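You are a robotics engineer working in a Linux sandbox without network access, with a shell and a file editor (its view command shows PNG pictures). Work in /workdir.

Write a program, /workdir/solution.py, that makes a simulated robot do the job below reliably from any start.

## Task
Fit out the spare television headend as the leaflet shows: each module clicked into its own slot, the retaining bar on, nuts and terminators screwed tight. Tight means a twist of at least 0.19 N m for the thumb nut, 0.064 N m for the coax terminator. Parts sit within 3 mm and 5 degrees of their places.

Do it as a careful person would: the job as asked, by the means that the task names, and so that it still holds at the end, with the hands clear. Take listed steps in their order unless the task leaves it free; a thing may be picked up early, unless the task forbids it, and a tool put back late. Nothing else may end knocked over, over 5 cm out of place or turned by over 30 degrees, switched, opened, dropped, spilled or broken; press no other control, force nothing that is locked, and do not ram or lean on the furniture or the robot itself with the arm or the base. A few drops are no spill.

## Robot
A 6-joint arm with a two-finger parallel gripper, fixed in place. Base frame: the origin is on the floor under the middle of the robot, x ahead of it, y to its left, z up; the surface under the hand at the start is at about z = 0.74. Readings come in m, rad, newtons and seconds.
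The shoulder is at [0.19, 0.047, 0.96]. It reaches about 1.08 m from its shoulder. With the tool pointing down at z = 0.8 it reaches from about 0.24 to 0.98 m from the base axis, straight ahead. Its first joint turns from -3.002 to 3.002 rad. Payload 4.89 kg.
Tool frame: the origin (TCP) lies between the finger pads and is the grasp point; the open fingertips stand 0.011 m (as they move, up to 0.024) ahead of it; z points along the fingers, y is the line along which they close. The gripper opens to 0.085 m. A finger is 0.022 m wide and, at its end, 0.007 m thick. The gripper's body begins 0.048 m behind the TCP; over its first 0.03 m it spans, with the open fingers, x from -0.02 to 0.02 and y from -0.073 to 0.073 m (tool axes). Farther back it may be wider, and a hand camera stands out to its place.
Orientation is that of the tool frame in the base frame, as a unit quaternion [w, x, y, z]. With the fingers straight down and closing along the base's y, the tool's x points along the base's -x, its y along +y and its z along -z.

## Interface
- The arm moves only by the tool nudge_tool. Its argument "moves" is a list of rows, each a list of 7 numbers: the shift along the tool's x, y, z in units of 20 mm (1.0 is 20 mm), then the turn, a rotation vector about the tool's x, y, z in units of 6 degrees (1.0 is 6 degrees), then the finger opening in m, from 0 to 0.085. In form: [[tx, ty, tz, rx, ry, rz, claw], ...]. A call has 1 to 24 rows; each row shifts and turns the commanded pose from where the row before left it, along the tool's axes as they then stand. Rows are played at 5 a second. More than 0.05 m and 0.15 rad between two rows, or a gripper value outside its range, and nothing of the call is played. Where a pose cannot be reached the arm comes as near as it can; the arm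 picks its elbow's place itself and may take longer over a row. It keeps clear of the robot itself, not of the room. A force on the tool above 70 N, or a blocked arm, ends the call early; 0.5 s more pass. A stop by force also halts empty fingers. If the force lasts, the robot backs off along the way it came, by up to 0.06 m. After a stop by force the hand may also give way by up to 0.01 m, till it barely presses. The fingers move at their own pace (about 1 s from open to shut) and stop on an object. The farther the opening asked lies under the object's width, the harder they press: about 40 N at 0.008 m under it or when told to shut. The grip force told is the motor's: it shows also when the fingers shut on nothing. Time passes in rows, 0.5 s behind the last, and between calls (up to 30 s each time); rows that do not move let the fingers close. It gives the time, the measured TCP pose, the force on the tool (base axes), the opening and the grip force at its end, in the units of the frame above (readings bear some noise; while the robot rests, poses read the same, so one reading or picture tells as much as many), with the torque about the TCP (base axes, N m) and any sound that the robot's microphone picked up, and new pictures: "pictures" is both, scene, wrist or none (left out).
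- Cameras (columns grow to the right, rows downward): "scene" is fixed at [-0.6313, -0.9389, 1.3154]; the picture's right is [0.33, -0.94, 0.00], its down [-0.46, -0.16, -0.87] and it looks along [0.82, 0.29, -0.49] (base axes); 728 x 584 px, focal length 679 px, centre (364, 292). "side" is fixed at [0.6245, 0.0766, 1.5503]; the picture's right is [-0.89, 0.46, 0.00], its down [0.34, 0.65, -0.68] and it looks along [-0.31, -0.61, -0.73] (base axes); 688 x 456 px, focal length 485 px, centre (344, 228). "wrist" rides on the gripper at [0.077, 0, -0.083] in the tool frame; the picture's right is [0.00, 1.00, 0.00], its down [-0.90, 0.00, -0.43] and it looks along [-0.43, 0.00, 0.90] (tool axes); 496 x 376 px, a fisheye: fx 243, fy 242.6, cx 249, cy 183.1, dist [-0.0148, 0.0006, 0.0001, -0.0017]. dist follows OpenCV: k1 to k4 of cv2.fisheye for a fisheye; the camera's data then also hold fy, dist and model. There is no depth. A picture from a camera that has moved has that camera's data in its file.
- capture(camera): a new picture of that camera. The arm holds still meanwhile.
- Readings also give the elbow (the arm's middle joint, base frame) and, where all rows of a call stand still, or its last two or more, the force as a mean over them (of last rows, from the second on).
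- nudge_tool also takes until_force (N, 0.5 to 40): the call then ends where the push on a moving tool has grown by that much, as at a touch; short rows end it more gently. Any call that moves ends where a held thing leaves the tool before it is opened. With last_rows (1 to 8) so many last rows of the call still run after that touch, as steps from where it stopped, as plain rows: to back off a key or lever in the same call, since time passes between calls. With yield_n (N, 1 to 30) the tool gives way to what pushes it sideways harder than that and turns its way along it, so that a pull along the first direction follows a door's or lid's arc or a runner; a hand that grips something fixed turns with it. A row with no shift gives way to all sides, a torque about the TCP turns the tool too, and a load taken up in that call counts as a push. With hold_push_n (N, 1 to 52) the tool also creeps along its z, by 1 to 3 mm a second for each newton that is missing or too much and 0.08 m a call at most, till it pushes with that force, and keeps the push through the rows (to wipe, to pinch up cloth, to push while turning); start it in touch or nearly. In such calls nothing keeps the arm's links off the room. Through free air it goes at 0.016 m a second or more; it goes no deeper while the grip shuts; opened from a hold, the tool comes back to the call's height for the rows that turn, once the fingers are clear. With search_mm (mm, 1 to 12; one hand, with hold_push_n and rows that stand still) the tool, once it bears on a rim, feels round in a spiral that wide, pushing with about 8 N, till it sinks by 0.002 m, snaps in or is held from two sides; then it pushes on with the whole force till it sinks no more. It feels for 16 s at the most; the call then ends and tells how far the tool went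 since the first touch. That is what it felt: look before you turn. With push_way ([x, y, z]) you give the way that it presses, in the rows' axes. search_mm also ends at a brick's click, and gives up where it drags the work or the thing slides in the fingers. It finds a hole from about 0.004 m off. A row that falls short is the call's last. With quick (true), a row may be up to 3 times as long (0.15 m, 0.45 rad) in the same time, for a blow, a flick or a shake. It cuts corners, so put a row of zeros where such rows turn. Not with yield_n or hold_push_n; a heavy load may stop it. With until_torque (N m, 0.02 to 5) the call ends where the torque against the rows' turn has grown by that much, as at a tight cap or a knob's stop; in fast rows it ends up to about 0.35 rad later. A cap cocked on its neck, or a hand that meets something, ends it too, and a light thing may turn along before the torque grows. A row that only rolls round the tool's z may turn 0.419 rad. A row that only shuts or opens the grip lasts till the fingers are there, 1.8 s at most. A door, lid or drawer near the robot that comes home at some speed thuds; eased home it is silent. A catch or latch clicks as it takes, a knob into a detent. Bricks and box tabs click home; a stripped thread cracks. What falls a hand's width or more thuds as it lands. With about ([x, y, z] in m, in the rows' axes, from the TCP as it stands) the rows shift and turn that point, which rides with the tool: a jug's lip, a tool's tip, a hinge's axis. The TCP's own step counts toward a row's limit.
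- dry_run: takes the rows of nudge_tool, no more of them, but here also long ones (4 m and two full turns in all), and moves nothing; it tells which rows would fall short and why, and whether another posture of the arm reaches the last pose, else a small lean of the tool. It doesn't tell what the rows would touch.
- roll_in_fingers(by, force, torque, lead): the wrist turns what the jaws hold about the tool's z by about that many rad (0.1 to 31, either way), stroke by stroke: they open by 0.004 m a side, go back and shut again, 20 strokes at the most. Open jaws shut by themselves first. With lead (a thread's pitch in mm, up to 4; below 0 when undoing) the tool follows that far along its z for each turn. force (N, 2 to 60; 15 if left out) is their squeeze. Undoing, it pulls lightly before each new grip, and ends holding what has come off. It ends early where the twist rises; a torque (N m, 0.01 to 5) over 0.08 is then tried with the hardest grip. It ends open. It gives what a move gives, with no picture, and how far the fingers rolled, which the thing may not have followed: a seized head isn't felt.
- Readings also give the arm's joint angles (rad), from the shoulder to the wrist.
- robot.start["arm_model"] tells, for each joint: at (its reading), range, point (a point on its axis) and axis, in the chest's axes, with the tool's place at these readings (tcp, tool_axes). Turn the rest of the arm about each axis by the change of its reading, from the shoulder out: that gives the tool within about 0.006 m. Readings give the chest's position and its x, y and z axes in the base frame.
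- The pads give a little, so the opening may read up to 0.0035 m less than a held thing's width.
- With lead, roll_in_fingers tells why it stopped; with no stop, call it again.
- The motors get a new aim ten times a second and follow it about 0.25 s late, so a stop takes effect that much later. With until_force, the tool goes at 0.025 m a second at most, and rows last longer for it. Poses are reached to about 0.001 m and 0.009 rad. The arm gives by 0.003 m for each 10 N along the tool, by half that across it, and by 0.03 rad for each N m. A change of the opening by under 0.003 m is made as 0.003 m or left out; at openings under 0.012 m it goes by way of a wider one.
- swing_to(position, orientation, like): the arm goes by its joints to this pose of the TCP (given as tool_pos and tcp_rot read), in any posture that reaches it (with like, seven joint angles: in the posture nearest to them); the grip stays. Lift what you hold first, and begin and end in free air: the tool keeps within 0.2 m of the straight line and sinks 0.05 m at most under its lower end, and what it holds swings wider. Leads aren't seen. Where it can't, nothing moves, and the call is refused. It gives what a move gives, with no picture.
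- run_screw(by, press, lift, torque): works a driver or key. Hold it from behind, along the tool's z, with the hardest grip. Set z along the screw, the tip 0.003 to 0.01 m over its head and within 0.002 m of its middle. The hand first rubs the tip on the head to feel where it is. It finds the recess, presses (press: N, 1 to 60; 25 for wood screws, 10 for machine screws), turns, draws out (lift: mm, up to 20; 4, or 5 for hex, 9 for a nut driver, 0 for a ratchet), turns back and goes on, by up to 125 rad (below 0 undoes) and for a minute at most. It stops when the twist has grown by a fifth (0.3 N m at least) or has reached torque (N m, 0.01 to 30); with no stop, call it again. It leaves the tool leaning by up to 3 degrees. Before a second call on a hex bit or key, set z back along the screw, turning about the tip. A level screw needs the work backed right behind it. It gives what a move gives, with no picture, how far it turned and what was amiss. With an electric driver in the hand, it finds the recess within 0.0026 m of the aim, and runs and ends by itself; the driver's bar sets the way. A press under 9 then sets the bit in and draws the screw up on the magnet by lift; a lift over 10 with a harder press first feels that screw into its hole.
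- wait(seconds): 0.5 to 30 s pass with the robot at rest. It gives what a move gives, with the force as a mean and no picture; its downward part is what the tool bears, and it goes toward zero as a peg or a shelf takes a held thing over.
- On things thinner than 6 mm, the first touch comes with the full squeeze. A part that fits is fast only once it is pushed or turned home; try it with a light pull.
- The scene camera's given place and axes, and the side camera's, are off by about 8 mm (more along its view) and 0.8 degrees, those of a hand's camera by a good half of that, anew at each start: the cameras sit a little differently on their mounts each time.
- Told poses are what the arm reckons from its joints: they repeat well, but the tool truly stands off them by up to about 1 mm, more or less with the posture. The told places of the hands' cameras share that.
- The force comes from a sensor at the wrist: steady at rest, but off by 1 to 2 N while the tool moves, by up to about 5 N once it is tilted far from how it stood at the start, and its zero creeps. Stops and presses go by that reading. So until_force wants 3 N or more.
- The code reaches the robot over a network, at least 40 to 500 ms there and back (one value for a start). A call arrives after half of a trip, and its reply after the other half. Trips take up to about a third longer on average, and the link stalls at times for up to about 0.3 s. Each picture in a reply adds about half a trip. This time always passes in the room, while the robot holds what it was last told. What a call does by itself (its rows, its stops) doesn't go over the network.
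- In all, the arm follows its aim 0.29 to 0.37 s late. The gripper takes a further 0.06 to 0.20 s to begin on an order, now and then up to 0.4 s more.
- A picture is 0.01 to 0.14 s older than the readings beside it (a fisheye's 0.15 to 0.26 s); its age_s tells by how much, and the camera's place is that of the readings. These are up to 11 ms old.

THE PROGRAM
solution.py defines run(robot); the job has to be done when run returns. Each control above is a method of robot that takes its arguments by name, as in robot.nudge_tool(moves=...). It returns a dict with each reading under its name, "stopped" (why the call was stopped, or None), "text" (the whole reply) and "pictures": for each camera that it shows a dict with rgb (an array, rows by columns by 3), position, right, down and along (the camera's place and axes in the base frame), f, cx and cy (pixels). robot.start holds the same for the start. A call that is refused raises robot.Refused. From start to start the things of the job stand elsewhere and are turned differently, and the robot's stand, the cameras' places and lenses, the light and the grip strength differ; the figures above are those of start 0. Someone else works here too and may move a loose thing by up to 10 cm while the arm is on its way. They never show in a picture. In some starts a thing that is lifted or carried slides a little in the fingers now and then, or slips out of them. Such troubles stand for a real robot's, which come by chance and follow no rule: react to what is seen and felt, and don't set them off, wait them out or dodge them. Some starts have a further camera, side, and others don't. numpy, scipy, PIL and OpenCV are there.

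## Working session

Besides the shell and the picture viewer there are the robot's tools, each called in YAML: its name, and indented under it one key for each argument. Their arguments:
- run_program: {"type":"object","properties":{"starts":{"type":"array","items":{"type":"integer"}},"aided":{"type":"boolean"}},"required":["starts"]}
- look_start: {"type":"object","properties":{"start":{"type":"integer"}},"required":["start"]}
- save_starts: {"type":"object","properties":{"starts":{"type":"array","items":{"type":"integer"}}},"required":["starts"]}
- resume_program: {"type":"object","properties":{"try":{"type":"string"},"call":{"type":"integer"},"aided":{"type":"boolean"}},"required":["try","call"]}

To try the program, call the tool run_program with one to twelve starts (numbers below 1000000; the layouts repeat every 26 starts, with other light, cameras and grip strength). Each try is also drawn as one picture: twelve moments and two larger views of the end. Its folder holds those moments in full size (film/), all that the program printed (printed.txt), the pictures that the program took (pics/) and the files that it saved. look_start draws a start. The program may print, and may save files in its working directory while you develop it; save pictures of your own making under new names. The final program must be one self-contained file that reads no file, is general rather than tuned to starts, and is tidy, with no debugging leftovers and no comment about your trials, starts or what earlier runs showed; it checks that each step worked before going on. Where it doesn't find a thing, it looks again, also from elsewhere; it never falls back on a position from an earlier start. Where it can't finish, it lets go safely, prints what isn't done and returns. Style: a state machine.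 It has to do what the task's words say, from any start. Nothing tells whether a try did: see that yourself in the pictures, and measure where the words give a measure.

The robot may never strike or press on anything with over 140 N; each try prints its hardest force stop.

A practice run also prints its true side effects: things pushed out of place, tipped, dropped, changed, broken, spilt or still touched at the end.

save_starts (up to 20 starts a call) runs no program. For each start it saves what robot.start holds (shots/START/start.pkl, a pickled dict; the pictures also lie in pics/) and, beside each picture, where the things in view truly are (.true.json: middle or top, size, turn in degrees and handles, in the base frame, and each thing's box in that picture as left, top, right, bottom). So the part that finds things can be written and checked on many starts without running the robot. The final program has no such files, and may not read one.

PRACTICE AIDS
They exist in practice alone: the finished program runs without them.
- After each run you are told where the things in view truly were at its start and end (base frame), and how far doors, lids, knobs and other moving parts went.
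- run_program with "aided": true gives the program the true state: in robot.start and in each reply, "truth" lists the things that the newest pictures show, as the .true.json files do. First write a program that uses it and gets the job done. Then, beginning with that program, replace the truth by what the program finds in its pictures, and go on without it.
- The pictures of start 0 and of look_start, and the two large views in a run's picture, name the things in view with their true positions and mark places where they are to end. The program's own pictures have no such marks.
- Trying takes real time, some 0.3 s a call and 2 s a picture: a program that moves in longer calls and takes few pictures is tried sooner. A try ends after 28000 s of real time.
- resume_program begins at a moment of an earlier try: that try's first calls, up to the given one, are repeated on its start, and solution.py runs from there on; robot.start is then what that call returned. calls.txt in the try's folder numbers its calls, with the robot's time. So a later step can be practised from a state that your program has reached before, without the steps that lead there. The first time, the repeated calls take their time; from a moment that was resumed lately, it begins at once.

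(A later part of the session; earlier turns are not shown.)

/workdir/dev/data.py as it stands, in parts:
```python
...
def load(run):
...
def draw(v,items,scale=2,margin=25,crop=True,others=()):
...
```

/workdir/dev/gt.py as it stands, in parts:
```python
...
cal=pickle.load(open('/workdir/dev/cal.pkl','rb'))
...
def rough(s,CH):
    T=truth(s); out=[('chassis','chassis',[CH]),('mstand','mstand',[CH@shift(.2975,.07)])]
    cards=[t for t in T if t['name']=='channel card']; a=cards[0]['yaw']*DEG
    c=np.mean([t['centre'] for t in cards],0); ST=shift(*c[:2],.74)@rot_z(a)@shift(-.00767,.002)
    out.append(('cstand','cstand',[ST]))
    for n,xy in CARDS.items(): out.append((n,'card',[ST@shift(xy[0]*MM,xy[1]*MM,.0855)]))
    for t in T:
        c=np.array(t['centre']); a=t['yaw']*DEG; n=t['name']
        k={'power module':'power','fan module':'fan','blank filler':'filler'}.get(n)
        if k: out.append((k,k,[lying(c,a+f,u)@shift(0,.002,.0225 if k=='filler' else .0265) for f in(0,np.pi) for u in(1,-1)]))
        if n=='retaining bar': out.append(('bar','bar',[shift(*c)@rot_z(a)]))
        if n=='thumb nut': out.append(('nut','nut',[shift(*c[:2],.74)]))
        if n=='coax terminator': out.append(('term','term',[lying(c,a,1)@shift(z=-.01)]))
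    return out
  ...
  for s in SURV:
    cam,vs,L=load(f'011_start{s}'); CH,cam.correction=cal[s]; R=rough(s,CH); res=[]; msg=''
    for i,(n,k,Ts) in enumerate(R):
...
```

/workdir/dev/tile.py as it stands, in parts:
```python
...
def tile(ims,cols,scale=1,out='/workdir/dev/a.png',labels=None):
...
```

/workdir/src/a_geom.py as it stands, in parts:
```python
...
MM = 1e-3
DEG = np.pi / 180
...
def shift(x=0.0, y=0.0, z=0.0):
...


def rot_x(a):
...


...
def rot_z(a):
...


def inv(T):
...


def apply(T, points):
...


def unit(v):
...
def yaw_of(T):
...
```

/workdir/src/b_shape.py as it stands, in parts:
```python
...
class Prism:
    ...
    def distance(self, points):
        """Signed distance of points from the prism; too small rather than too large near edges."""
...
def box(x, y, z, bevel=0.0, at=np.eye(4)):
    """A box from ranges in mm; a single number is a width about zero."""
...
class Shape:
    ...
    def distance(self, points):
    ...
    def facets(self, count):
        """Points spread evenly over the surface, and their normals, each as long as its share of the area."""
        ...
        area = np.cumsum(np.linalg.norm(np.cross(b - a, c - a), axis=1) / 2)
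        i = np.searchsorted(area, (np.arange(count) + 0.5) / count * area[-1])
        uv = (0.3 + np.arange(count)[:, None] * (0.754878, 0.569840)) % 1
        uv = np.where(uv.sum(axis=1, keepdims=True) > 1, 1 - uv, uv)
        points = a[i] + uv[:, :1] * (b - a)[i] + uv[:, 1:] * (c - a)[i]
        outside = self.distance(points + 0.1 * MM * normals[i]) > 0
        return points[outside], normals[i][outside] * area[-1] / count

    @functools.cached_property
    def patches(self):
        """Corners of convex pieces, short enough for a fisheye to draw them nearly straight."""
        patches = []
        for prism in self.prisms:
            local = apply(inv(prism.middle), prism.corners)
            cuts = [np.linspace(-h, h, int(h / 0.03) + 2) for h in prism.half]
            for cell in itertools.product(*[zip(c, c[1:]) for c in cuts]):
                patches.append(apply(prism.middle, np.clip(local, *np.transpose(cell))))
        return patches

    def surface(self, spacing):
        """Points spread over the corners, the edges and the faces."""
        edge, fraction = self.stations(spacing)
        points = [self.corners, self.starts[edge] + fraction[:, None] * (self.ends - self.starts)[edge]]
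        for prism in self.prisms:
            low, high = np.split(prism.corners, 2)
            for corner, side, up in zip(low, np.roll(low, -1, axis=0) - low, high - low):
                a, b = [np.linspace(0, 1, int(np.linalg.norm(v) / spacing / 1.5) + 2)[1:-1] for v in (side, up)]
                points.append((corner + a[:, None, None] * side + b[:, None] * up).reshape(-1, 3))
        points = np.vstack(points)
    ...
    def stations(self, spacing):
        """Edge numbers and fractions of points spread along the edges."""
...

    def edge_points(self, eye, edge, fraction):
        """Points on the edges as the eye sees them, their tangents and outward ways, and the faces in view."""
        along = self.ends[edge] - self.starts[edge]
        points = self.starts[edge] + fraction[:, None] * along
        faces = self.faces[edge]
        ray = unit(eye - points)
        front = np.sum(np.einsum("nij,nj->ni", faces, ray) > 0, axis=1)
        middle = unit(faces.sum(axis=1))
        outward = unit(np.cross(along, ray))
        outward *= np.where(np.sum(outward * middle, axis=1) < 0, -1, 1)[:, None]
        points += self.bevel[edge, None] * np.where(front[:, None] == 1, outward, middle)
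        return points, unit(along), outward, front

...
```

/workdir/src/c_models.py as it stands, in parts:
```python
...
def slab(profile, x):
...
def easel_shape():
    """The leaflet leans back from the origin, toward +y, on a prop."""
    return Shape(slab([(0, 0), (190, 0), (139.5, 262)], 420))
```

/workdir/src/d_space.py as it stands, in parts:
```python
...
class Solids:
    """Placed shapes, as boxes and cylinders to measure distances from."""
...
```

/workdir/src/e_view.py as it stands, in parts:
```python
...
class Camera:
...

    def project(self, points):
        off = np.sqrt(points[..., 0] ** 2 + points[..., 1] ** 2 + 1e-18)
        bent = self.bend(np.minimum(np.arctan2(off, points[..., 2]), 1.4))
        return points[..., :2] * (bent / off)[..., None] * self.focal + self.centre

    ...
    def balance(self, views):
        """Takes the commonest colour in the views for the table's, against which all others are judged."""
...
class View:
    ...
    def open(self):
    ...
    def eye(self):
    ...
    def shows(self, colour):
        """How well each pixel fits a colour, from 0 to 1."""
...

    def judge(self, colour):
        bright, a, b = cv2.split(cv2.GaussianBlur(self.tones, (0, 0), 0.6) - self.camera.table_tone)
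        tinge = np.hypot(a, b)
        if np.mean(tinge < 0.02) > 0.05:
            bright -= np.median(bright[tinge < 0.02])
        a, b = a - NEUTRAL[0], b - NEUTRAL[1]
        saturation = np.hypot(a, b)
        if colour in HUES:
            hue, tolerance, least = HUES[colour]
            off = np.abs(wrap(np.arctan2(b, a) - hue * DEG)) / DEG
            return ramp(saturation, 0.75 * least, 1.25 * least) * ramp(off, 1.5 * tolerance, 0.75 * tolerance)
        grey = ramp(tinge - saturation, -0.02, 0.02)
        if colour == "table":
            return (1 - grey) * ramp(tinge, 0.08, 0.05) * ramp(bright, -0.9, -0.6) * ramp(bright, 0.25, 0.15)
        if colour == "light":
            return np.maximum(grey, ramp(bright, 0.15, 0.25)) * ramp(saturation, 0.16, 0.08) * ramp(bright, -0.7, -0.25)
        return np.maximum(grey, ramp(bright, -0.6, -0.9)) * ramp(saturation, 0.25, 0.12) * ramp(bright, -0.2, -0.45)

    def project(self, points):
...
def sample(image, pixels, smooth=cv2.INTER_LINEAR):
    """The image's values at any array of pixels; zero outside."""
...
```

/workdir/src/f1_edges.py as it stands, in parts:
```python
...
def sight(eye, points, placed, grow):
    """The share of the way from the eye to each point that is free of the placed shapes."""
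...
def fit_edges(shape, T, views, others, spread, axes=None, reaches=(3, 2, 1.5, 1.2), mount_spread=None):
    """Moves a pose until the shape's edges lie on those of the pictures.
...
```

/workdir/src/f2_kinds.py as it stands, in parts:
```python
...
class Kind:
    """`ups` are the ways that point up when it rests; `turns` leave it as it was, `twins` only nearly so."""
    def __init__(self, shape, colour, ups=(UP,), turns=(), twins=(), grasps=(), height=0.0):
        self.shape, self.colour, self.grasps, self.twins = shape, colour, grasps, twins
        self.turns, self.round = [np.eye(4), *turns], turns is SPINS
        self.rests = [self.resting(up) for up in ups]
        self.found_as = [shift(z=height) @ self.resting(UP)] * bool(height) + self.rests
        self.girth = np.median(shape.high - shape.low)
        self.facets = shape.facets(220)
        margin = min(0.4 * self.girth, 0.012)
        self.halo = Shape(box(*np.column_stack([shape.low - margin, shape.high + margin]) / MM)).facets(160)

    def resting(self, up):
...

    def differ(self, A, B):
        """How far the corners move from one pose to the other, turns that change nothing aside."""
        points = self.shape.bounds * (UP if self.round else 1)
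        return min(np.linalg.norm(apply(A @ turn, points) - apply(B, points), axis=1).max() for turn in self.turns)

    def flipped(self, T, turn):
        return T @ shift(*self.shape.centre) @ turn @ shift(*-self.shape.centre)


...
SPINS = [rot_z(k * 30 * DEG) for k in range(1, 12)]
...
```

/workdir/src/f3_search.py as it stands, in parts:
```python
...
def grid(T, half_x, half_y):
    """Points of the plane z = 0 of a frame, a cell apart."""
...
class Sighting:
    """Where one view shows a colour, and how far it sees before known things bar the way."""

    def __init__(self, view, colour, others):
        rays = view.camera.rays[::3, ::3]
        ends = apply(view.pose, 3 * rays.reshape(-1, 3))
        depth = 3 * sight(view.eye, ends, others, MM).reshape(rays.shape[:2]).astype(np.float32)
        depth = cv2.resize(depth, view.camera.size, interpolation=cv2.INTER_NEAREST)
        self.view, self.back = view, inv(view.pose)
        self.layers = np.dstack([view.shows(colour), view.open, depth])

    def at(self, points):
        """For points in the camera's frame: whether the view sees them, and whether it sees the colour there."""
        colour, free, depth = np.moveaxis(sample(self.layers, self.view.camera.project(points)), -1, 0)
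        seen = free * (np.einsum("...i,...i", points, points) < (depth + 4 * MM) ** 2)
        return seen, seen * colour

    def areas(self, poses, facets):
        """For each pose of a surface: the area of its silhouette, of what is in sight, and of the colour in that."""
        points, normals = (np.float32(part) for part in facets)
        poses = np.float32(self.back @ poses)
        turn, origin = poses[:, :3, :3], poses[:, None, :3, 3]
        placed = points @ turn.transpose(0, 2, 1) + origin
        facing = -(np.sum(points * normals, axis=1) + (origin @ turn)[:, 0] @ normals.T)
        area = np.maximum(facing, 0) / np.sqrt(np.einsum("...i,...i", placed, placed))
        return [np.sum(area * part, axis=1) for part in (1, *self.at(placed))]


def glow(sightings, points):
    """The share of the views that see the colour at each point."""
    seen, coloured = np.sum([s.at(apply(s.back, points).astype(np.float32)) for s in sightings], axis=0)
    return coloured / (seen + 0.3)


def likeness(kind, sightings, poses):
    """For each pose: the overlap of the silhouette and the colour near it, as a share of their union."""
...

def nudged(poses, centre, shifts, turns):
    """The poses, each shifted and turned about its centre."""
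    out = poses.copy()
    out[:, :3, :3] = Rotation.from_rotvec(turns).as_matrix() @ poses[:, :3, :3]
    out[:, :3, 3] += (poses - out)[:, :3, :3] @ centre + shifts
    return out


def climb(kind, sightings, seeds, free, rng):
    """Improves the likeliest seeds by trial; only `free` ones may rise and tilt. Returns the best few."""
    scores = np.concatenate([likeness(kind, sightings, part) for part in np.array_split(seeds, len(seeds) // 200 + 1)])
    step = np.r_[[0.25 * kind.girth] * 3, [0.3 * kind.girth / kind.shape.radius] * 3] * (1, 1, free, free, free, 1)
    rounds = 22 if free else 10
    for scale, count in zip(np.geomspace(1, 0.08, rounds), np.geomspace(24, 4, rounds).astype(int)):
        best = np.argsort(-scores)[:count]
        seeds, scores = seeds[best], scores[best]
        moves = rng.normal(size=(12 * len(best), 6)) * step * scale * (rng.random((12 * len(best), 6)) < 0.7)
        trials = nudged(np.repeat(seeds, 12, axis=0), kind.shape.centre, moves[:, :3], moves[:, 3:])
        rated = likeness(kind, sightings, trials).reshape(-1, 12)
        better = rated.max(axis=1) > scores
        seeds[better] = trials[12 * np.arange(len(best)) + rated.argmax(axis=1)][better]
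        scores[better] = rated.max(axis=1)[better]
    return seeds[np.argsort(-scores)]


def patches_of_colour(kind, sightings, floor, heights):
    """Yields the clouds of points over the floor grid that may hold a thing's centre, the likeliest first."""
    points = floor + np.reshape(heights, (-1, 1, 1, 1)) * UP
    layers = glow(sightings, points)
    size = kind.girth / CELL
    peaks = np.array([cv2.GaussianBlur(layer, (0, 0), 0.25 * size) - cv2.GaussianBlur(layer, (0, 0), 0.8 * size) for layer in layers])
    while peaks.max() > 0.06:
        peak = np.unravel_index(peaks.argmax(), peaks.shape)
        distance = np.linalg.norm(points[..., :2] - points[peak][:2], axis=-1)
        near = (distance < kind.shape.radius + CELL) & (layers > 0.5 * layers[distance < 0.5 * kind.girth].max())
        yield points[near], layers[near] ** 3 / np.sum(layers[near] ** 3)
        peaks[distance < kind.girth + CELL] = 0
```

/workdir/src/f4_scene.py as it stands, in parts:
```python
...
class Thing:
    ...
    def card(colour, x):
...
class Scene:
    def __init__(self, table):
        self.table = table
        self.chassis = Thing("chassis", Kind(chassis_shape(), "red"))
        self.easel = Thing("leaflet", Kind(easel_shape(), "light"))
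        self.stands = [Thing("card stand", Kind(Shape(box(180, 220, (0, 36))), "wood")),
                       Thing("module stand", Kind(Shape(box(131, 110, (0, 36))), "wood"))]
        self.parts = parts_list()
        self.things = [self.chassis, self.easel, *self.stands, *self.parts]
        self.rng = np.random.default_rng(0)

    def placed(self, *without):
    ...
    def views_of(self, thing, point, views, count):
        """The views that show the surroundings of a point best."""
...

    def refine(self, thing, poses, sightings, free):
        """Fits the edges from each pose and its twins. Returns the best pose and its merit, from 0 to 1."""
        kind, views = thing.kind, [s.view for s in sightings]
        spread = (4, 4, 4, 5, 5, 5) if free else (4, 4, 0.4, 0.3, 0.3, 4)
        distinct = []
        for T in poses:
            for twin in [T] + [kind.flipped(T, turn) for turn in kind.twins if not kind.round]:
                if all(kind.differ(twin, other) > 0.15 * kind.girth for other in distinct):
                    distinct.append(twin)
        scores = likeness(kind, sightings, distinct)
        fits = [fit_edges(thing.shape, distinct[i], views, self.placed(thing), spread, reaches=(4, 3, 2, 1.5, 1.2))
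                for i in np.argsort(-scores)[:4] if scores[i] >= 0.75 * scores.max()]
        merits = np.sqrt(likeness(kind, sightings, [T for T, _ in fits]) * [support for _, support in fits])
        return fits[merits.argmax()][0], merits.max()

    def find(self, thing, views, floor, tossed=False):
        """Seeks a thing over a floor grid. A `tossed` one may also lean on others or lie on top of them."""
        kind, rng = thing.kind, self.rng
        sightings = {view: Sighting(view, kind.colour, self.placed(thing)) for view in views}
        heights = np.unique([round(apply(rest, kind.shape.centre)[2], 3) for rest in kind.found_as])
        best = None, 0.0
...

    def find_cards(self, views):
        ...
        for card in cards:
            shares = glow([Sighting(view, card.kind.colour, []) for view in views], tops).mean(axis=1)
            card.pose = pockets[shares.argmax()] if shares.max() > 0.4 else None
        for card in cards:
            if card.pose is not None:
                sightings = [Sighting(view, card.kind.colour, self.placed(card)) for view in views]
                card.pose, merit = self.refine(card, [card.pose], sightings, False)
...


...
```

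View /workdir/dev/a.png

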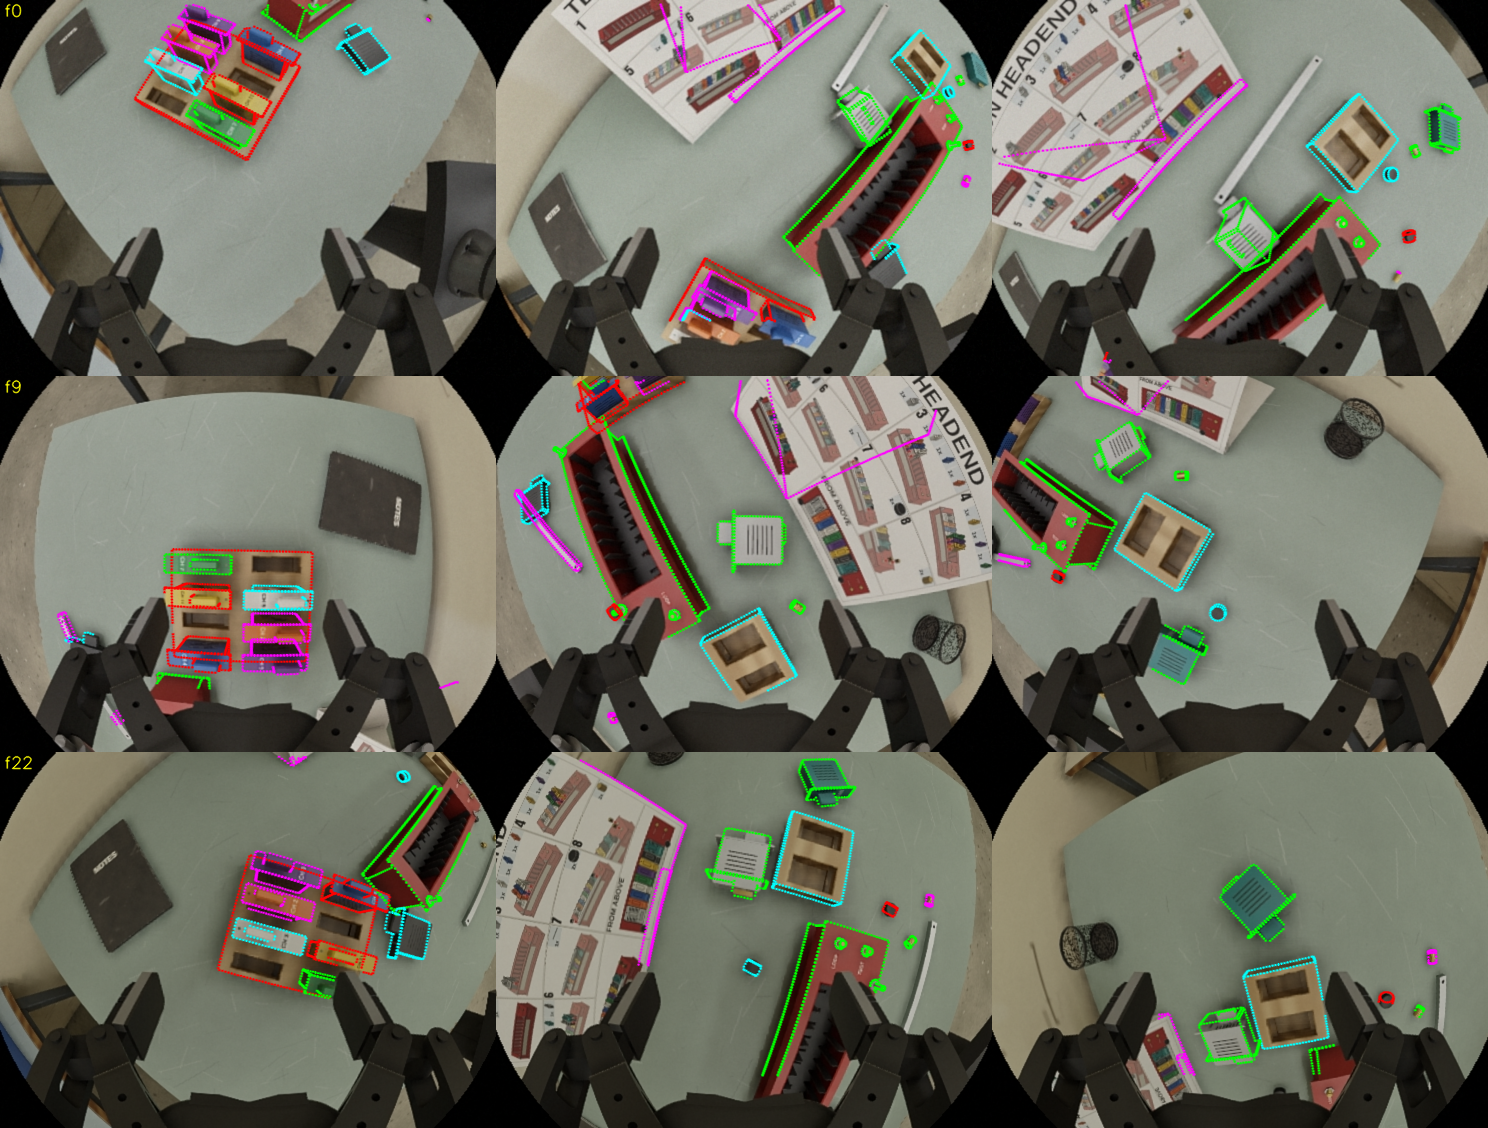

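```bash
cd /workdir/src; python3 - <<'EOF'
s=open('c_models.py').read()
s=s.replace('''    """The leaflet leans back from the origin, toward +y, on a prop."""
    return Shape(slab([(0, 0), (190, 0), (139.5, 262)], 420))
''','''    """The leaflet leans back from the origin, toward +y, over its foot."""
    return Shape(box(420, (0, 1), (0, 297), at=rot_x(-28 * DEG)), box(420, (2, 190), (0, 1)))
''')
open('c_models.py','w').write(s)

s=open('f2_kinds.py').read()
s=s.replace('''        self.halo = Shape(box(*np.column_stack([shape.low - margin, shape.high + margin]) / MM)).facets(160)
''','''        self.halo = Shape(*[box(*(2 * (prism.half + margin) / MM), at=prism.middle) for prism in shape.prisms]).facets(220)
''')
s=s.replace("margin = min(0.4 * self.girth, 0.012)","margin = min(0.4 * self.girth, 0.01)")
open('f2_kinds.py','w').write(s)

s=open('e_view.py').read()
s=s.replace('''    def judge(self, colour):
''','''    def judge(self, colour):
        if colour == "print":
            return cv2.morphologyEx(self.shows("light"), cv2.MORPH_CLOSE, cv2.getStructuringElement(cv2.MORPH_ELLIPSE, (31, 31))) * (1 - self.shows("table"))
''')
open('e_view.py','w').write(s)

s=open('f3_search.py').read()
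s=s.replace('''    """Where one view shows a colour, and how far it sees before known things bar the way."""

    def __init__(self, view, colour, others):
        rays = view.camera.rays[::3, ::3]
        ends = apply(view.pose, 3 * rays.reshape(-1, 3))
        depth = 3 * sight(view.eye, ends, others, MM).reshape(rays.shape[:2]).astype(np.float32)
        depth = cv2.resize(depth, view.camera.size, interpolation=cv2.INTER_NEAREST)
''','''    """Where one view shows a colour, and how far it sees before known things, or `alike` coloured ones, bar the way."""

    def __init__(self, view, colour, others=(), alike=()):
        rays = view.camera.rays[1::3, 1::3]
        ends = apply(view.pose, 3 * rays.reshape(-1, 3))
        depth = 3 * sight(view.eye, ends, others, MM) * (sight(view.eye, ends, alike, 2.5 * MM) == 1)
        depth = cv2.resize(np.float32(depth).reshape(rays.shape[:2]), view.camera.size, interpolation=cv2.INTER_NEAREST)
''')
old=s[s.index("def climb("):s.index("def patches_of_colour")]
new='''def climb(kind, sightings, seeds, free, rng):
    """Improves the likeliest seeds of each attitude by trial; only `free` ones may rise and tilt."""
    scores = np.concatenate([likeness(kind, sightings, part) for part in np.array_split(seeds, len(seeds) // 200 + 1)])
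    step = np.r_[[0.2 * kind.girth] * 3, [0.25 * kind.girth / kind.shape.radius] * 3] * (1, 1, free, free, free, 1)
    rounds = 20 if free else 10
    for scale, count in zip(np.geomspace(1, 0.08, rounds), np.linspace(24, 6, rounds).astype(int)):
        best = kind.unlike(seeds, scores, count, 0.4 * kind.girth)
        seeds, scores = seeds[best], scores[best]
        moves = rng.normal(size=(12 * len(best), 6)) * step * scale * (rng.random((12 * len(best), 6)) < 0.7)
        trials = nudged(np.repeat(seeds, 12, axis=0), kind.shape.centre, moves[:, :3], moves[:, 3:])
        rated = likeness(kind, sightings, trials).reshape(-1, 12)
        better = rated.max(axis=1) > scores
        seeds[better] = trials[12 * np.arange(len(best)) + rated.argmax(axis=1)][better]
        scores[better] = rated.max(axis=1)[better]
    return seeds


'''
s=s.replace(old,new)
open('f3_search.py','w').write(s)

s=open('f2_kinds.py').read()
old=s[s.index("    def differ("):s.index("    def flipped(")]
new='''    def differ(self, poses, T):
        """How far the corners move from each pose to another, turns that change nothing aside."""
        marks = np.column_stack([self.shape.bounds * (UP if self.round else 1), np.ones(8)]).T
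        turned = T @ self.turns[:1 if self.round else None] @ marks
        return np.linalg.norm(np.asarray(poses)[..., None, :, :] @ marks - turned, axis=-2).max(axis=-1).min(axis=-1)

    def unlike(self, poses, scores, count, apart):
        """The numbers of the best poses that lie well apart."""
        left, best = np.argsort(-scores), []
        while len(left) and len(best) < count:
            best.append(left[0])
            left = left[self.differ(poses[left], poses[left[0]]) > apart]
        return best

'''
s=s.replace(old,new)
s=s.replace("self.turns, self.round = [np.eye(4), *turns], turns is SPINS","self.turns, self.round = np.array([np.eye(4), *turns]), turns is SPINS")
open('f2_kinds.py','w').write(s)

s=open('f4_scene.py').read()
old=s[s.index("    def refine("):s.index("    def find(")]
new='''    def sighting(self, thing, view):
        alike = [(other.shape, other.pose) for other in self.things
                 if other is not thing and other.pose is not None and other.kind.colour in (thing.kind.colour, {"light": "print"}.get(thing.kind.colour))]
        return Sighting(view, thing.kind.colour, self.placed(thing), alike)

    def clashes(self, thing, T):
        """Whether a loose part would reach into the table or another thing."""
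        if thing.seat is None:
            return False
        points = apply(T, thing.kind.facets[0])
        holders = [self.chassis, *self.stands] if T[2, 2] > 0.9 and thing.kind.twins else []
        room = Solids(self.placed(thing, *holders)).room(np.column_stack([points, 0 * points[:, 0]]))
        return min(room, points[:, 2].min() - self.table) < -4.5 * MM

    def refine(self, thing, poses, sightings, free):
        """Fits the edges from the likeliest poses and their twins. Returns the best pose and its merit, from 0 to 1."""
        kind, views = thing.kind, [s.view for s in sightings]
        spread = (4, 4, 4, 5, 5, 5) if free else (4, 4, 0.4, 0.3, 0.3, 4)
        poses = np.array([*poses, *[kind.flipped(T, turn) for T in poses for turn in kind.twins if not kind.round]])
        scores = likeness(kind, sightings, poses)
        fits = [fit_edges(thing.shape, poses[i], views, self.placed(thing), spread, reaches=(5, 3, 2, 1.5, 1.2))
                for i in kind.unlike(poses, scores, 2 if kind.round else 5, 0.1 * kind.girth) if scores[i] >= 0.8 * scores.max()]
        merits = np.sqrt(likeness(kind, sightings, [T for T, _ in fits]) * [support / (1 + self.clashes(thing, T)) for T, support in fits])
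        return fits[merits.argmax()][0], merits.max()

'''
s=s.replace(old,new)
s=s.replace("{view: Sighting(view, kind.colour, self.placed(thing)) for view in views}","{view: self.sighting(thing, view) for view in views}")
s=s.replace("[Sighting(view, card.kind.colour, self.placed(card)) for view in views]","[self.sighting(card, view) for view in views]")
s=s.replace("Sighting(view, card.kind.colour, [])","Sighting(view, card.kind.colour)")
s=s.replace('Kind(easel_shape(), "light")','Kind(easel_shape(), "print")')
s=s.replace("card.pose = pockets[shares.argmax()] if shares.max() > 0.4 else None","card.pose = pockets[shares.argmax()] if shares.max() > 0.25 else None\n            print(card.name[:3], np.sort(shares)[-2:].round(2), end=' ')  # BUILD-DROP")
s=s.replace('''Kind(Shape(box(180, 220, (0, 36))), "wood")''','''Kind(Shape(box(180, 220, (0, 36))), "wood", turns=[rot_z(np.pi)])''').replace('''Kind(Shape(box(131, 110, (0, 36))), "wood")''','''Kind(Shape(box(131, 110, (0, 36))), "wood", turns=[rot_z(np.pi)])''')
open('f4_scene.py','w').write(s)
EOF
cd ../dev; export OMP_NUM_THREADS=1; python3 t_find.py 0 1 > o1 & python3 t_find.py 9 22 >o2; wait; cat o1 o2; python3 tile.py 1 1 f0.png f9.png f22.png
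```

```text
ora [0.01 0.58] blu [0.01 0.88] whi [0.   0.88] gre [0.   0.89] pur [0.  0.9] yel [0.37 0.58] ora 0.73 blu 0.8 whi 0.66 gre 0.75 pur 0.78 yel 0.75 
0: lea 0.61/-/2s car 0.50/1.3/4s mod 0.90/0.1/1s cards 0.7 1.5 0.9 0.3 0.6 0.3 pow 0.77/0.4/2s bla 0.78/2.4/2s fan 0.83/0.3/2s ret 0.69/174.3/4s thu 0.57/5.6/7s thu 0.55/5.5/9s ter 0.86/1.1/2s ter 0.77/1.7/1s 39s
ora [0.04 0.62] blu [0.   0.82] whi [0.01 0.79] gre [0.   0.27] pur [0.07 0.92] yel [0.61 0.67] ora 0.68 blu 0.77 whi 0.64 gre 0.39 pur 0.82 yel 0.76 
1: lea 0.67/-/3s car 0.58/1.3/5s mod 0.93/0.1/1s cards 1.0 1.4 0.7 96.0 1.0 1.0 pow 0.54/120.2/17s bla 0.76/4.4/2s fan 0.84/1.4/2s ret 0.76/467.0/13s thu 0.80/1.4/1s thu 0.61/5.3/2s ter 0.88/1.2/2s ter 0.86/1.2/2s 50s
ora [0.07 0.88] blu [0.   0.94] whi [0.06 0.81] gre [0.   0.81] pur [0.   0.93] yel [0.19 0.83] ora 0.81 blu 0.79 whi 0.73 gre 0.71 pur 0.79 yel 0.82 
9: lea 0.75/-/2s car 0.55/0.2/3s mod 0.94/0.3/1s cards 0.8 1.1 0.7 1.2 1.8 0.9 pow 0.75/0.8/2s bla 0.81/135.9/4s fan 0.83/0.8/2s ret 0.84/0.3/5s thu 0.65/3.8/2s thu 0.75/0.2/1s ter 0.85/1.0/2s ter 0.81/0.6/2s 29s
ora [0.01 0.85] blu [0.   0.91] whi [0.   0.84] gre [0.   0.61] pur [0.   0.94] yel [0.36 0.88] ora 0.77 blu 0.76 whi 0.6 gre 0.61 pur 0.78 yel 0.77 
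22: lea 0.94/-/3s car 0.56/0.6/5s mod 0.95/0.1/1s cards 0.8 0.5 0.6 0.5 0.4 0.5 pow 0.56/119.4/14s bla 0.79/85.2/4s fan 0.85/1.3/2s ret 0.80/7.4/3s thu 0.65/4.7/2s thu 0.82/0.2/1s ter 0.85/0.8/2s ter 0.80/1.4/1s 41s
```

```bash
cd /workdir/dev; cat > t_dbg.py <<'EOF'
from gt import *
G=pickle.load(open('gt.pkl','rb'))
NAME={'power module':'power','blank filler':'filler','fan module':'fan','retaining bar':'bar','thumb nut':'nut','terminator':'term','card stand':'cstand','module stand':'mstand'}
ims=[]
for s,idx in[(1,0),(22,0),(0,10),(1,4)]:
    cam,vs,L=load(f'011_start{s}'); CH,cam.correction=cal[s]; cam.balance(vs[:11]); vs=[vs[0]]+vs[3:]
    sc=Scene(CH[2,3]); R=list(G[s])
    for th in sc.things:
        n=NAME.get(th.name,th.name.split()[0])
        for r in R:
            if r[0]==n: th.pose=r[2]; R=[x for x in R if x is not r]; break
    sc.easel.pose,m=sc.find(sc.easel,vs,grid(CH@shift(0,.06),.72,.43))
    th=sc.parts[idx]; use=sc.views_of(th,th.centre,vs,5); S=[sc.sighting(th,v) for v in use]
    print(s,th.name,'easel',m,[v.id for v in use],likeness(th.kind,S,[th.pose]),fit_edges(th.shape,th.pose,use,sc.placed(th),(4,4,.4,.3,.3,4))[1],sc.clashes(th,th.pose))
    for v,g in zip(use,S):
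        c=v.project(th.centre).astype(int); im=draw(v,[(th.shape,th.pose),(sc.easel.shape,sc.easel.pose)],2,crop=False,others=sc.placed(th,sc.easel))
        ev=cv2.resize((np.dstack([g.layers[...,0],g.layers[...,2]>0,g.layers[...,0]])*(255,100,255)).astype(np.uint8),None,fx=2,fy=2)
        f=lambda a:cv2.getRectSubPix(a,(150,190),(float(2*c[0]),float(2*c[1])))
        ims.append(np.hstack([f(im),f(ev)]))
    while len(ims)%5: ims.append(0*ims[0])
tile(ims,5)
EOF
OMP_NUM_THREADS=1 python3 t_dbg.py
```

```text
1 power module easel 0.6734437 [12, 13, 15, 5, 6] [0.846] 0.7631008 False
22 power module easel 0.67410314 [12, 13, 15, 5, 6] [0.777] 0.71159005 False
0 thumb nut easel 0.60622305 [16, 8, 9, 15, 6] [0.617] 0.78409094 False
1 green card easel 0.6734437 [3] [0.482] 0.78125 False
```

View /workdir/dev/a.png

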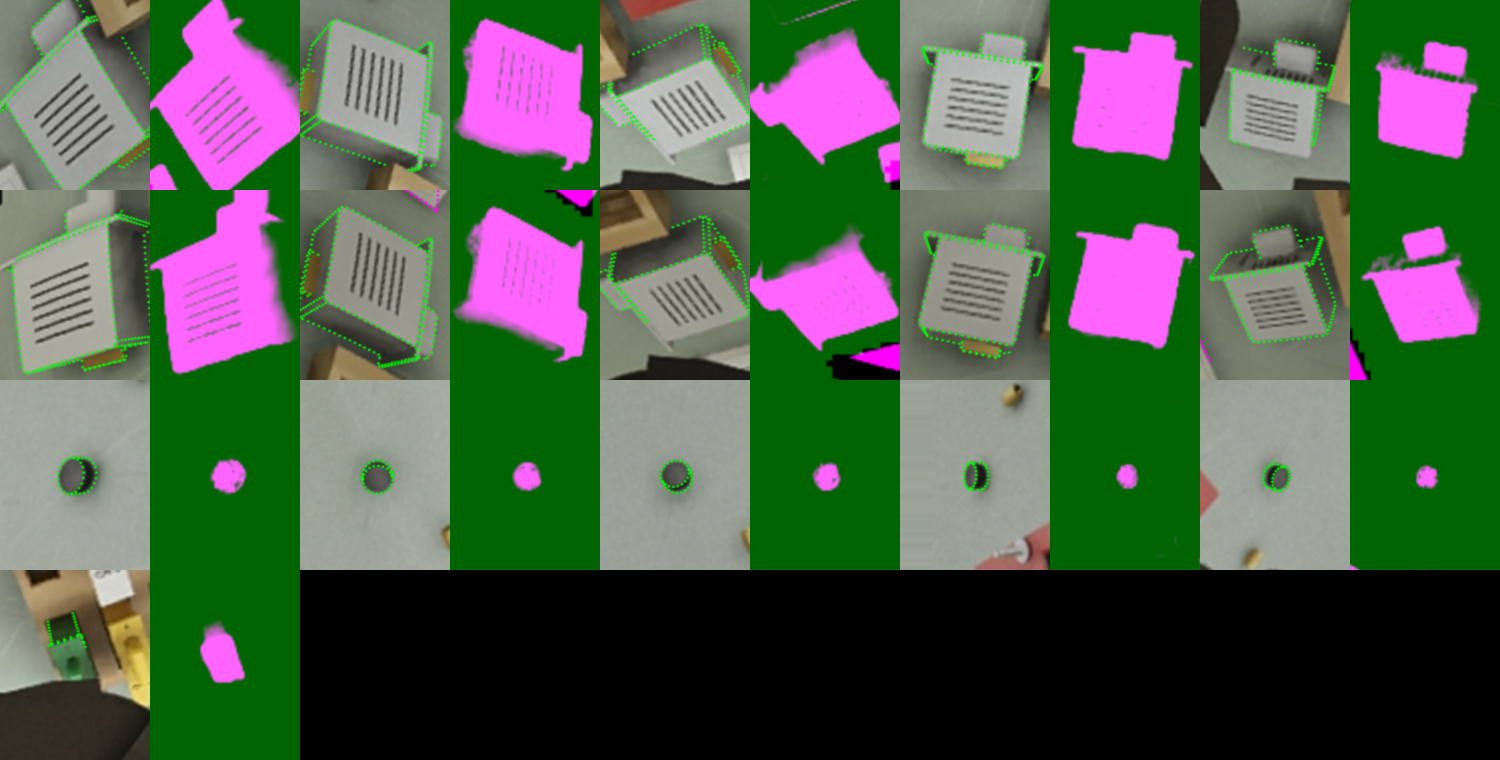

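```bash
cd /workdir/dev; cat > t_dbg2.py <<'EOF'
from gt import *
import f4_scene
G=pickle.load(open('gt.pkl','rb'))
NAME={'power module':'power','blank filler':'filler','fan module':'fan','retaining bar':'bar','thumb nut':'nut','terminator':'term','card stand':'cstand','module stand':'mstand'}
oc=f4_scene.climb
def cl(kind,S,seeds,free,rng):
    out=oc(kind,S,seeds,free,rng); l=likeness(kind,S,out)
    print(' climb',free,len(seeds),[s.view.id for s in S],'seed best',kind.differ(seeds,REF).min().round(3) if REF is not None else '',l.round(2),kind.differ(out,REF).round(3) if REF is not None else [(apply(inv(CH),T[:3,3])[:2].round(2).tolist(),round(yaw_of(inv(CH)@T)/DEG)) for T in out]); return out
f4_scene.climb=cl
for s,idx in[(1,0),(22,0)]:
    cam,vs,L=load(f'011_start{s}'); CH,cam.correction=cal[s]; cam.balance(vs[:11]); vs=[vs[0]]+vs[3:]
    sc=Scene(CH[2,3]); R=list(G[s])
    for th in sc.things:
        n=NAME.get(th.name,th.name.split()[0])
        for r in R:
            if r[0]==n: th.pose=r[2]; R=[x for x in R if x is not r]; break
    REF=None; fl=grid(CH@shift(0,.06),.72,.43)
    sc.easel.pose,m=sc.find(sc.easel,vs,fl); print(m)
    th=sc.parts[idx]; REF=th.pose; print(sc.find(th,vs,fl)[1])
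EOF
OMP_NUM_THREADS=1 python3 t_dbg2.py
```

```text
 climb False 600 [4, 5] seed best  [0.96 0.95 0.95 0.95 0.93 0.93] [([0.01, 0.55], 109), ([0.17, 0.43], 72), ([-0.13, 0.48], -79), ([0.01, 0.52], -171), ([-0.0, 0.29], 3), ([-0.05, 0.54], 157)]
0.6734437
 climb False 450 [12, 13, 15, 5, 6] seed best 0.021 [0.85 0.85 0.84 0.84 0.83 0.82] [0.119 0.002 0.11  0.143 0.157 0.149]
0.7958614972623664
 climb False 600 [5, 0, 4, 12] seed best  [0.94 0.93 0.93 0.92 0.9  0.9 ] [([0.11, 0.53], 104), ([0.17, 0.47], 77), ([-0.06, 0.5], -87), ([0.07, 0.51], 118), ([0.1, 0.49], 178), ([0.08, 0.33], -10)]
0.67410314
 climb False 450 [12, 13, 5, 15, 6] seed best 0.018 [0.81 0.8  0.79 0.78 0.77 0.77] [0.142 0.022 0.124 0.152 0.129 0.153]
 climb True 456 [12, 13, 5, 15, 6] seed best 0.022 [0.91 0.9  0.9  0.88 0.88 0.87] [0.104 0.147 0.074 0.131 0.145 0.14 ]
 climb False 450 [5, 0] seed best 0.219 [0.79 0.74 0.75 0.74 0.74 0.73] [0.389 0.348 0.316 0.396 0.367 0.361]
 climb True 456 [5, 0] seed best 0.219 [0.87 0.86 0.84 0.82 0.82 0.82] [0.341 0.316 0.364 0.363 0.386 0.384]
 climb False 450 [4, 12, 10, 5, 11] seed best 0.402 [0.35 0.34 0.33 0.33 0.33 0.32] [0.468 0.56  0.566 0.502 0.45  0.445]
 climb True 456 [4, 12, 10, 5, 11] seed best 0.408 [0.41 0.41 0.41 0.4  0.41 0.41] [0.522 0.529 0.504 0.474 0.509 0.489]
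 climb False 450 [4, 10, 11, 12] seed best 0.386 [0.4  0.39 0.39 0.38 0.38 0.37] [0.519 0.468 0.474 0.45  0.54  0.445]
 climb True 456 [4, 10, 11, 12] seed best 0.401 [0.49 0.48 0.48 0.47 0.46 0.45] [0.484 0.507 0.501 0.524 0.461 0.475]
0.5495782815039613
```

```bash
cd /workdir/src; python3 - <<'EOF'
s=open('b_shape.py').read()
s=s.replace('''    def edge_points(self, eye''','''    def creases(self, count):
        """Points spread along the edges, a step along the edge from each, the faces beside it, and its smoothness."""
        length = np.linalg.norm(self.ends - self.starts, axis=1)
        spacing = length.sum() / count
        edge, fraction = self.stations(spacing)
        along, faces = (self.ends - self.starts)[edge], self.faces[edge]
        points = self.starts[edge] + fraction[:, None] * along + self.bevel[edge, None] * unit(faces.sum(axis=1))
        across = (faces[:, 0] - faces[:, 1]) * 0.3 * MM
        free = np.minimum(self.distance(points + across), self.distance(points - across)) > -0.05 * MM
        steps = along / np.bincount(edge)[edge, None]
        return points[free], steps[free], faces[free], (self.smooth | (self.bevel > 1.2 * MM))[edge][free]

    def edge_points(self, eye''')
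open('b_shape.py','w').write(s)

s=open('e_view.py').read()
s=s.replace('''    def project(self, points):
        return self.camera.project(apply(inv(self.pose), points))
''','''    @functools.cached_property
    def edge_distances(self):
        """For six slopes, one map under the other: how far each pixel is from an edge of that slope, in quarter pixels."""
        smooth = cv2.GaussianBlur(self.rgb, (0, 0), 0.8)
        dx, dy = cv2.Sobel(smooth, -1, 1, 0), cv2.Sobel(smooth, -1, 0, 1)
        edges = cv2.Canny(np.int16(dx), np.int16(dy), 16, 36, L2gradient=True) > 0
        slope = np.arctan2(2 * np.sum(dx * dy, axis=2), np.sum(dx * dx - dy * dy, axis=2)) / 2 + np.pi / 2
        apart = [np.uint8(~edges | (np.abs(np.sin(slope - k * 30 * DEG)) > 0.42)) for k in range(6)]
        return np.uint8(np.minimum(255, 4 * np.vstack([cv2.distanceTransform(image, cv2.DIST_L2, 3) for image in apart])))

    def project(self, points):
        return self.camera.project(apply(inv(self.pose), points))
''')
open('e_view.py','w').write(s)

s=open('f2_kinds.py').read()
s=s.replace('''        self.facets = shape.facets(220)
        margin = min(0.4 * self.girth, 0.01)
''','''        self.facets, self.creases = shape.facets(140), shape.creases(110)
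        margin = max(min(0.4 * self.girth, 0.01), 0.12 * self.girth)
''').replace("for prism in shape.prisms]).facets(220)","for prism in shape.prisms]).facets(140)")
open('f2_kinds.py','w').write(s)

s=open('f3_search.py').read()
s=s.replace('''

def glow(''','''
    def edges(self, poses, creases):
        """For each pose of a shape: the length of its edges in sight, and of those that lie near the picture's."""
        points, steps, faces = (np.float32(part) for part in creases[:3])
        poses = np.float32(self.back @ poses)
        turn, origin = poses[:, :3, :3], poses[:, None, :3, 3]
        placed = points @ turn.transpose(0, 2, 1) + origin
        front = sum(np.sum(points * normals, axis=1) + (origin @ turn)[:, 0] @ normals.T < 0 for normals in faces.transpose(1, 0, 2))
        camera = self.view.camera
        pixels = camera.project(placed)
        du, dv = np.moveaxis(camera.project(placed + steps @ turn.transpose(0, 2, 1)) - pixels, -1, 0)
        length = np.sqrt(du * du + dv * dv) * ((front == 1) | ((front == 2) & ~creases[3])) * self.at(placed)[0]
        pixels[..., 1] += np.round(np.arctan2(dv, du) / (30 * DEG)) % 6 * camera.size[1]
        near = 1 / (1 + sample(self.view.edge_distances, pixels) / np.float32(8))
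        return length.sum(axis=1), np.sum(length * near, axis=1)


def glow(''')
s=s.replace('''def nudged(''','''def rating(kind, sightings, poses):
    seen, near = np.sum([s.edges(poses, kind.creases) for s in sightings], axis=0)
    return np.sqrt(likeness(kind, sightings, poses)) * near / (seen + 10)


def nudged(''')
s=s.replace("np.concatenate([likeness(kind","np.concatenate([rating(kind").replace("rated = likeness(","rated = rating(")
open('f3_search.py','w').write(s)
s=open('f4_scene.py').read()
s=s.replace("scores = likeness(kind, sightings, poses)","scores = rating(kind, sightings, poses)")
open('f4_scene.py','w').write(s)
EOF
cd ../dev; sed -i 's/l=likeness(kind,S,out)/l=rating(kind,S,out)/' t_dbg2.py; export OMP_NUM_THREADS=1; python3 t_dbg2.py
```

```text
 climb False 600 [4, 5] seed best  [0.65 0.54 0.5  0.47 0.45 0.45] [([0.0, 0.37], -5), ([0.0, 0.51], 175), ([-0.06, 0.48], -81), ([-0.13, 0.53], -102), ([0.08, 0.47], 65), ([0.06, 0.57], 101)]
0.809275
 climb False 450 [12, 13, 15, 5, 6] seed best 0.006 [0.64 0.6  0.54 0.52 0.5  0.48] [0.002 0.108 0.113 0.165 0.134 0.157]
0.7887748459805655
 climb False 600 [5, 0, 4, 12] seed best  [0.64 0.5  0.48 0.49 0.47 0.47] [([0.1, 0.3], 2), ([0.07, 0.49], 176), ([0.14, 0.54], 166), ([-0.12, 0.5], -88), ([0.02, 0.4], 1), ([0.04, 0.54], 154)]
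0.9355225
 climb False 450 [12, 13, 5, 15, 6] seed best 0.017 [0.59 0.55 0.52 0.48 0.47 0.46] [0.002 0.108 0.11  0.154 0.122 0.155]
 climb True 456 [12, 13, 5, 15, 6] seed best 0.002 [0.59 0.55 0.52 0.5  0.49 0.48] [0.002 0.108 0.11  0.126 0.153 0.119]
0.7248129373490547
```

```bash
cd /workdir/dev; sed -i "/print(card.name/d" ../src/f4_scene.py; export OMP_NUM_THREADS=1; python3 t_find.py 0 1 2 4 5 7 > o1 & python3 t_find.py 9 10 11 16 22 24 >o2; wait; cat o1 o2 | grep .
```

```text
0: lea 0.64/-/3s car 0.54/1.3/4s mod 0.90/0.1/1s cards 0.7 1.5 0.9 0.3 0.6 0.3 pow 0.76/0.4/3s bla 0.80/2.4/2s fan 0.84/0.3/3s ret 0.74/12.5/6s thu 0.69/0.9/2s thu 0.70/0.9/2s ter 0.86/1.1/1s ter 0.76/1.7/1s 33s
1: lea 0.81/-/2s car 0.55/1.3/4s mod 0.93/0.1/1s cards 1.0 1.4 0.7 96.0 1.0 1.0 pow 0.79/1.3/2s bla 0.75/4.4/4s fan 0.84/1.4/2s ret 0.83/0.8/8s thu 0.78/1.4/1s thu 0.83/1.0/1s ter 0.86/1.3/2s ter 0.85/1.2/2s 30s
2: lea 0.91/-/2s car 0.54/0.5/2s mod 0.93/0.2/1s cards 0.7 1.1 0.6 1.0 0.6 0.9 pow 0.77/1.1/1s bla 0.87/1.1/1s fan 0.83/0.4/2s ret 0.80/0.3/4s thu 0.74/1.3/3s thu 0.83/0.2/2s ter 0.87/0.8/2s ter 0.85/0.5/2s 26s
4: lea 0.62/-/3s car 0.54/0.5/3s mod 0.86/0.0/1s cards 0.5 1.5 0.5 1.1 0.8 1.0 pow 0.69/0.8/4s bla 0.80/1.9/2s fan 0.84/1.6/1s ret 0.86/0.3/3s thu 0.76/0.3/1s thu 0.68/0.2/2s ter 0.82/0.6/2s ter 0.76/2.9/3s 27s
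5: lea 0.65/-/3s car 0.60/0.7/3s mod 0.94/0.3/1s cards 0.4 0.4 0.9 1.0 0.5 0.9 pow 0.78/0.8/2s bla 0.82/2.2/2s fan 0.88/0.8/2s ret 0.82/0.1/12s thu 0.80/0.3/1s thu 0.78/0.1/1s ter 0.82/0.2/1s ter 0.86/0.3/1s 33s
7: lea 0.89/-/2s car 0.61/0.6/3s mod 0.93/0.3/1s cards 0.8 1.3 0.6 1.2 0.6 0.7 pow 0.75/0.8/3s bla 0.80/2.2/2s fan 0.83/1.2/2s ret 0.78/0.2/5s thu 0.78/0.2/1s thu 0.68/0.2/3s ter 0.87/0.1/2s ter 0.83/0.1/1s 27s
9: lea 0.91/-/3s car 0.52/9.7/4s mod 0.93/0.3/1s cards 2.1 4.7 1.0 4.9 2.4 1.1 pow 0.76/0.8/3s bla 0.81/135.9/5s fan 0.85/0.8/2s ret 0.83/0.3/4s thu 0.81/0.6/2s thu 0.74/0.2/2s ter 0.85/1.0/2s ter 0.82/0.6/1s 32s
10: lea 0.91/-/2s car 0.53/0.7/3s mod 0.90/0.8/1s cards 0.6 0.5 0.4 0.8 0.8 0.4 pow 0.82/1.7/2s bla 0.86/2.5/1s fan 0.88/1.0/1s ret 0.86/0.6/3s thu 0.83/0.1/1s thu 0.83/0.1/1s ter 0.81/0.7/1s ter 0.89/0.3/1s 21s
11: lea 0.90/-/2s car 0.53/0.9/4s mod 0.94/0.3/1s cards 0.9 1.7 0.6 1.2 0.8 1.0 pow 0.73/1.3/4s bla 0.71/3.4/4s fan 0.83/1.3/2s ret 0.86/0.2/6s thu 0.75/1.4/2s thu 0.74/1.5/3s ter 0.81/2.0/2s ter 0.70/1.7/3s 35s
16: lea 0.75/-/3s car 0.56/0.3/4s mod 0.88/0.3/1s cards 0.9 1.0 1.0 1.2 0.7 1.3 pow 0.66/0.9/3s bla 0.81/1.4/2s fan 0.78/1.7/2s ret 0.83/0.3/2s thu 0.69/0.6/2s thu 0.73/0.1/2s ter 0.81/0.8/2s ter 0.75/0.1/2s 27s
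22: lea 0.93/-/2s car 0.56/0.6/3s mod 0.94/0.1/1s cards 0.9 0.6 0.6 0.5 0.4 0.6 pow 0.73/0.8/4s bla 0.80/85.2/4s fan 0.85/1.3/2s ret 0.82/0.2/2s thu 0.79/0.3/2s thu 0.81/0.2/1s ter 0.82/0.8/1s ter 0.80/1.3/1s 29s
24: lea 0.82/-/2s car 0.52/0.2/3s mod 0.89/0.2/1s cards 0.9 1.6 1.2 1.0 2.5 1.1 pow 0.67/1.6/3s bla 0.79/3.1/1s fan 0.75/2.1/2s ret 0.84/0.4/2s thu 0.65/0.1/2s thu 0.66/0.3/2s ter 0.82/0.5/1s ter 0.73/0.8/2s 25s
```

```bash
cd /workdir/dev; python3 - <<'EOF'
import cv2,numpy as np
from tile import tile
tile([cv2.imread(f'f{s}.png')[:,496:] for s in(0,1,4,5,16,24)],2,.75,labels=[0,1,4,5,16,24])
EOF
```

```text
(no output)
```

View /workdir/dev/a.png

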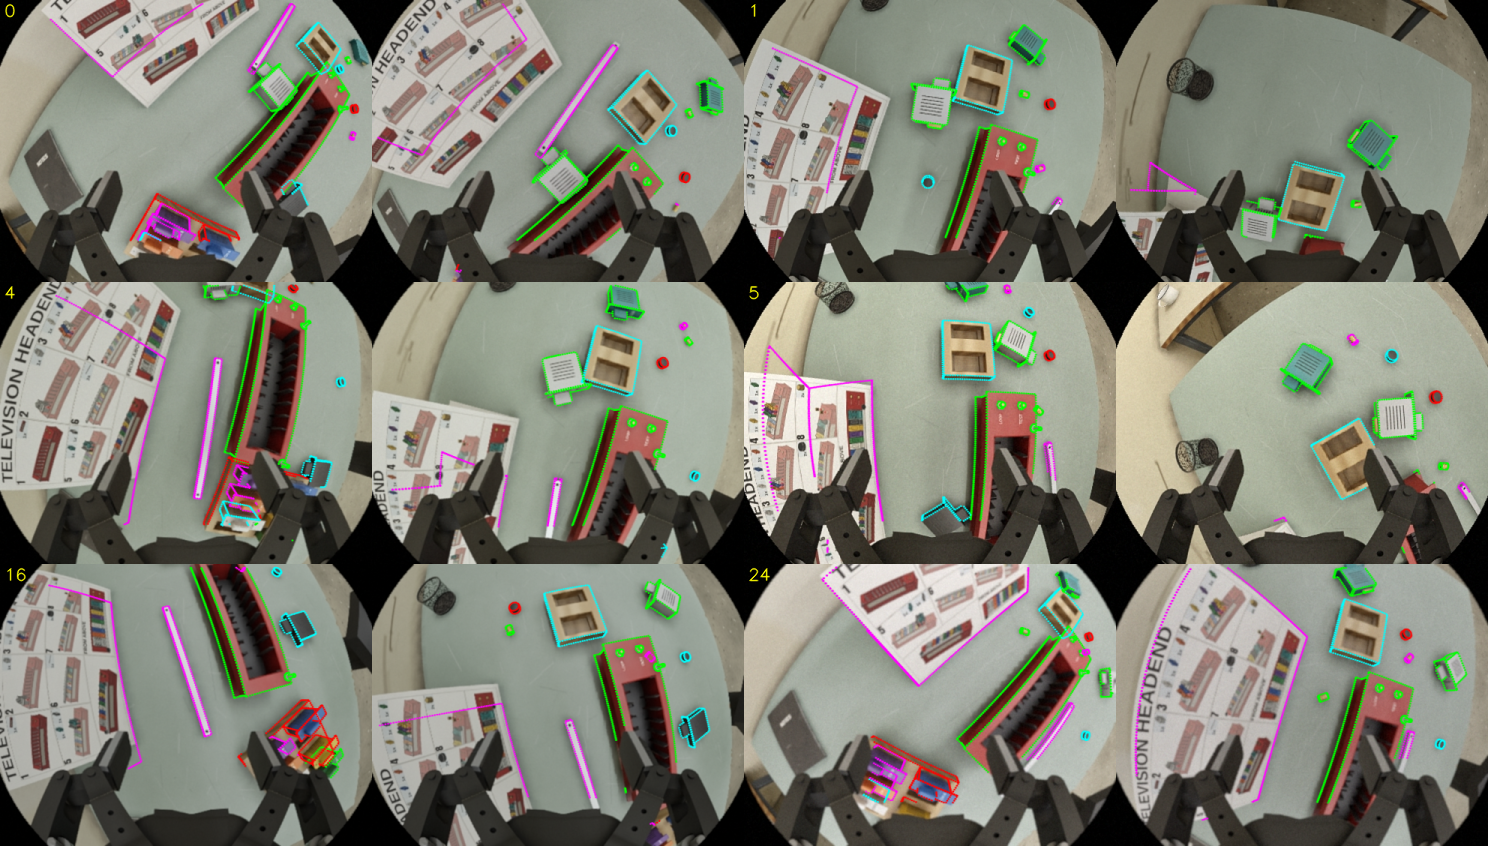

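```bash
cd /workdir; for r in 006 007 008 009 010; do echo $r $(ls runs/${r}_start3/pics/*wrist.png | wc -l); done; grep -i -E "bar|F\[" runs/007_start3/printed.txt | head -30 | cut -c1-200; python3 dev/tile.py 6 0.5 runs/008_start3/pics/*wrist.png runs/010_start3/pics/*wrist.png
```

```text
006 51
007 9
008 12
009 14
010 23
```

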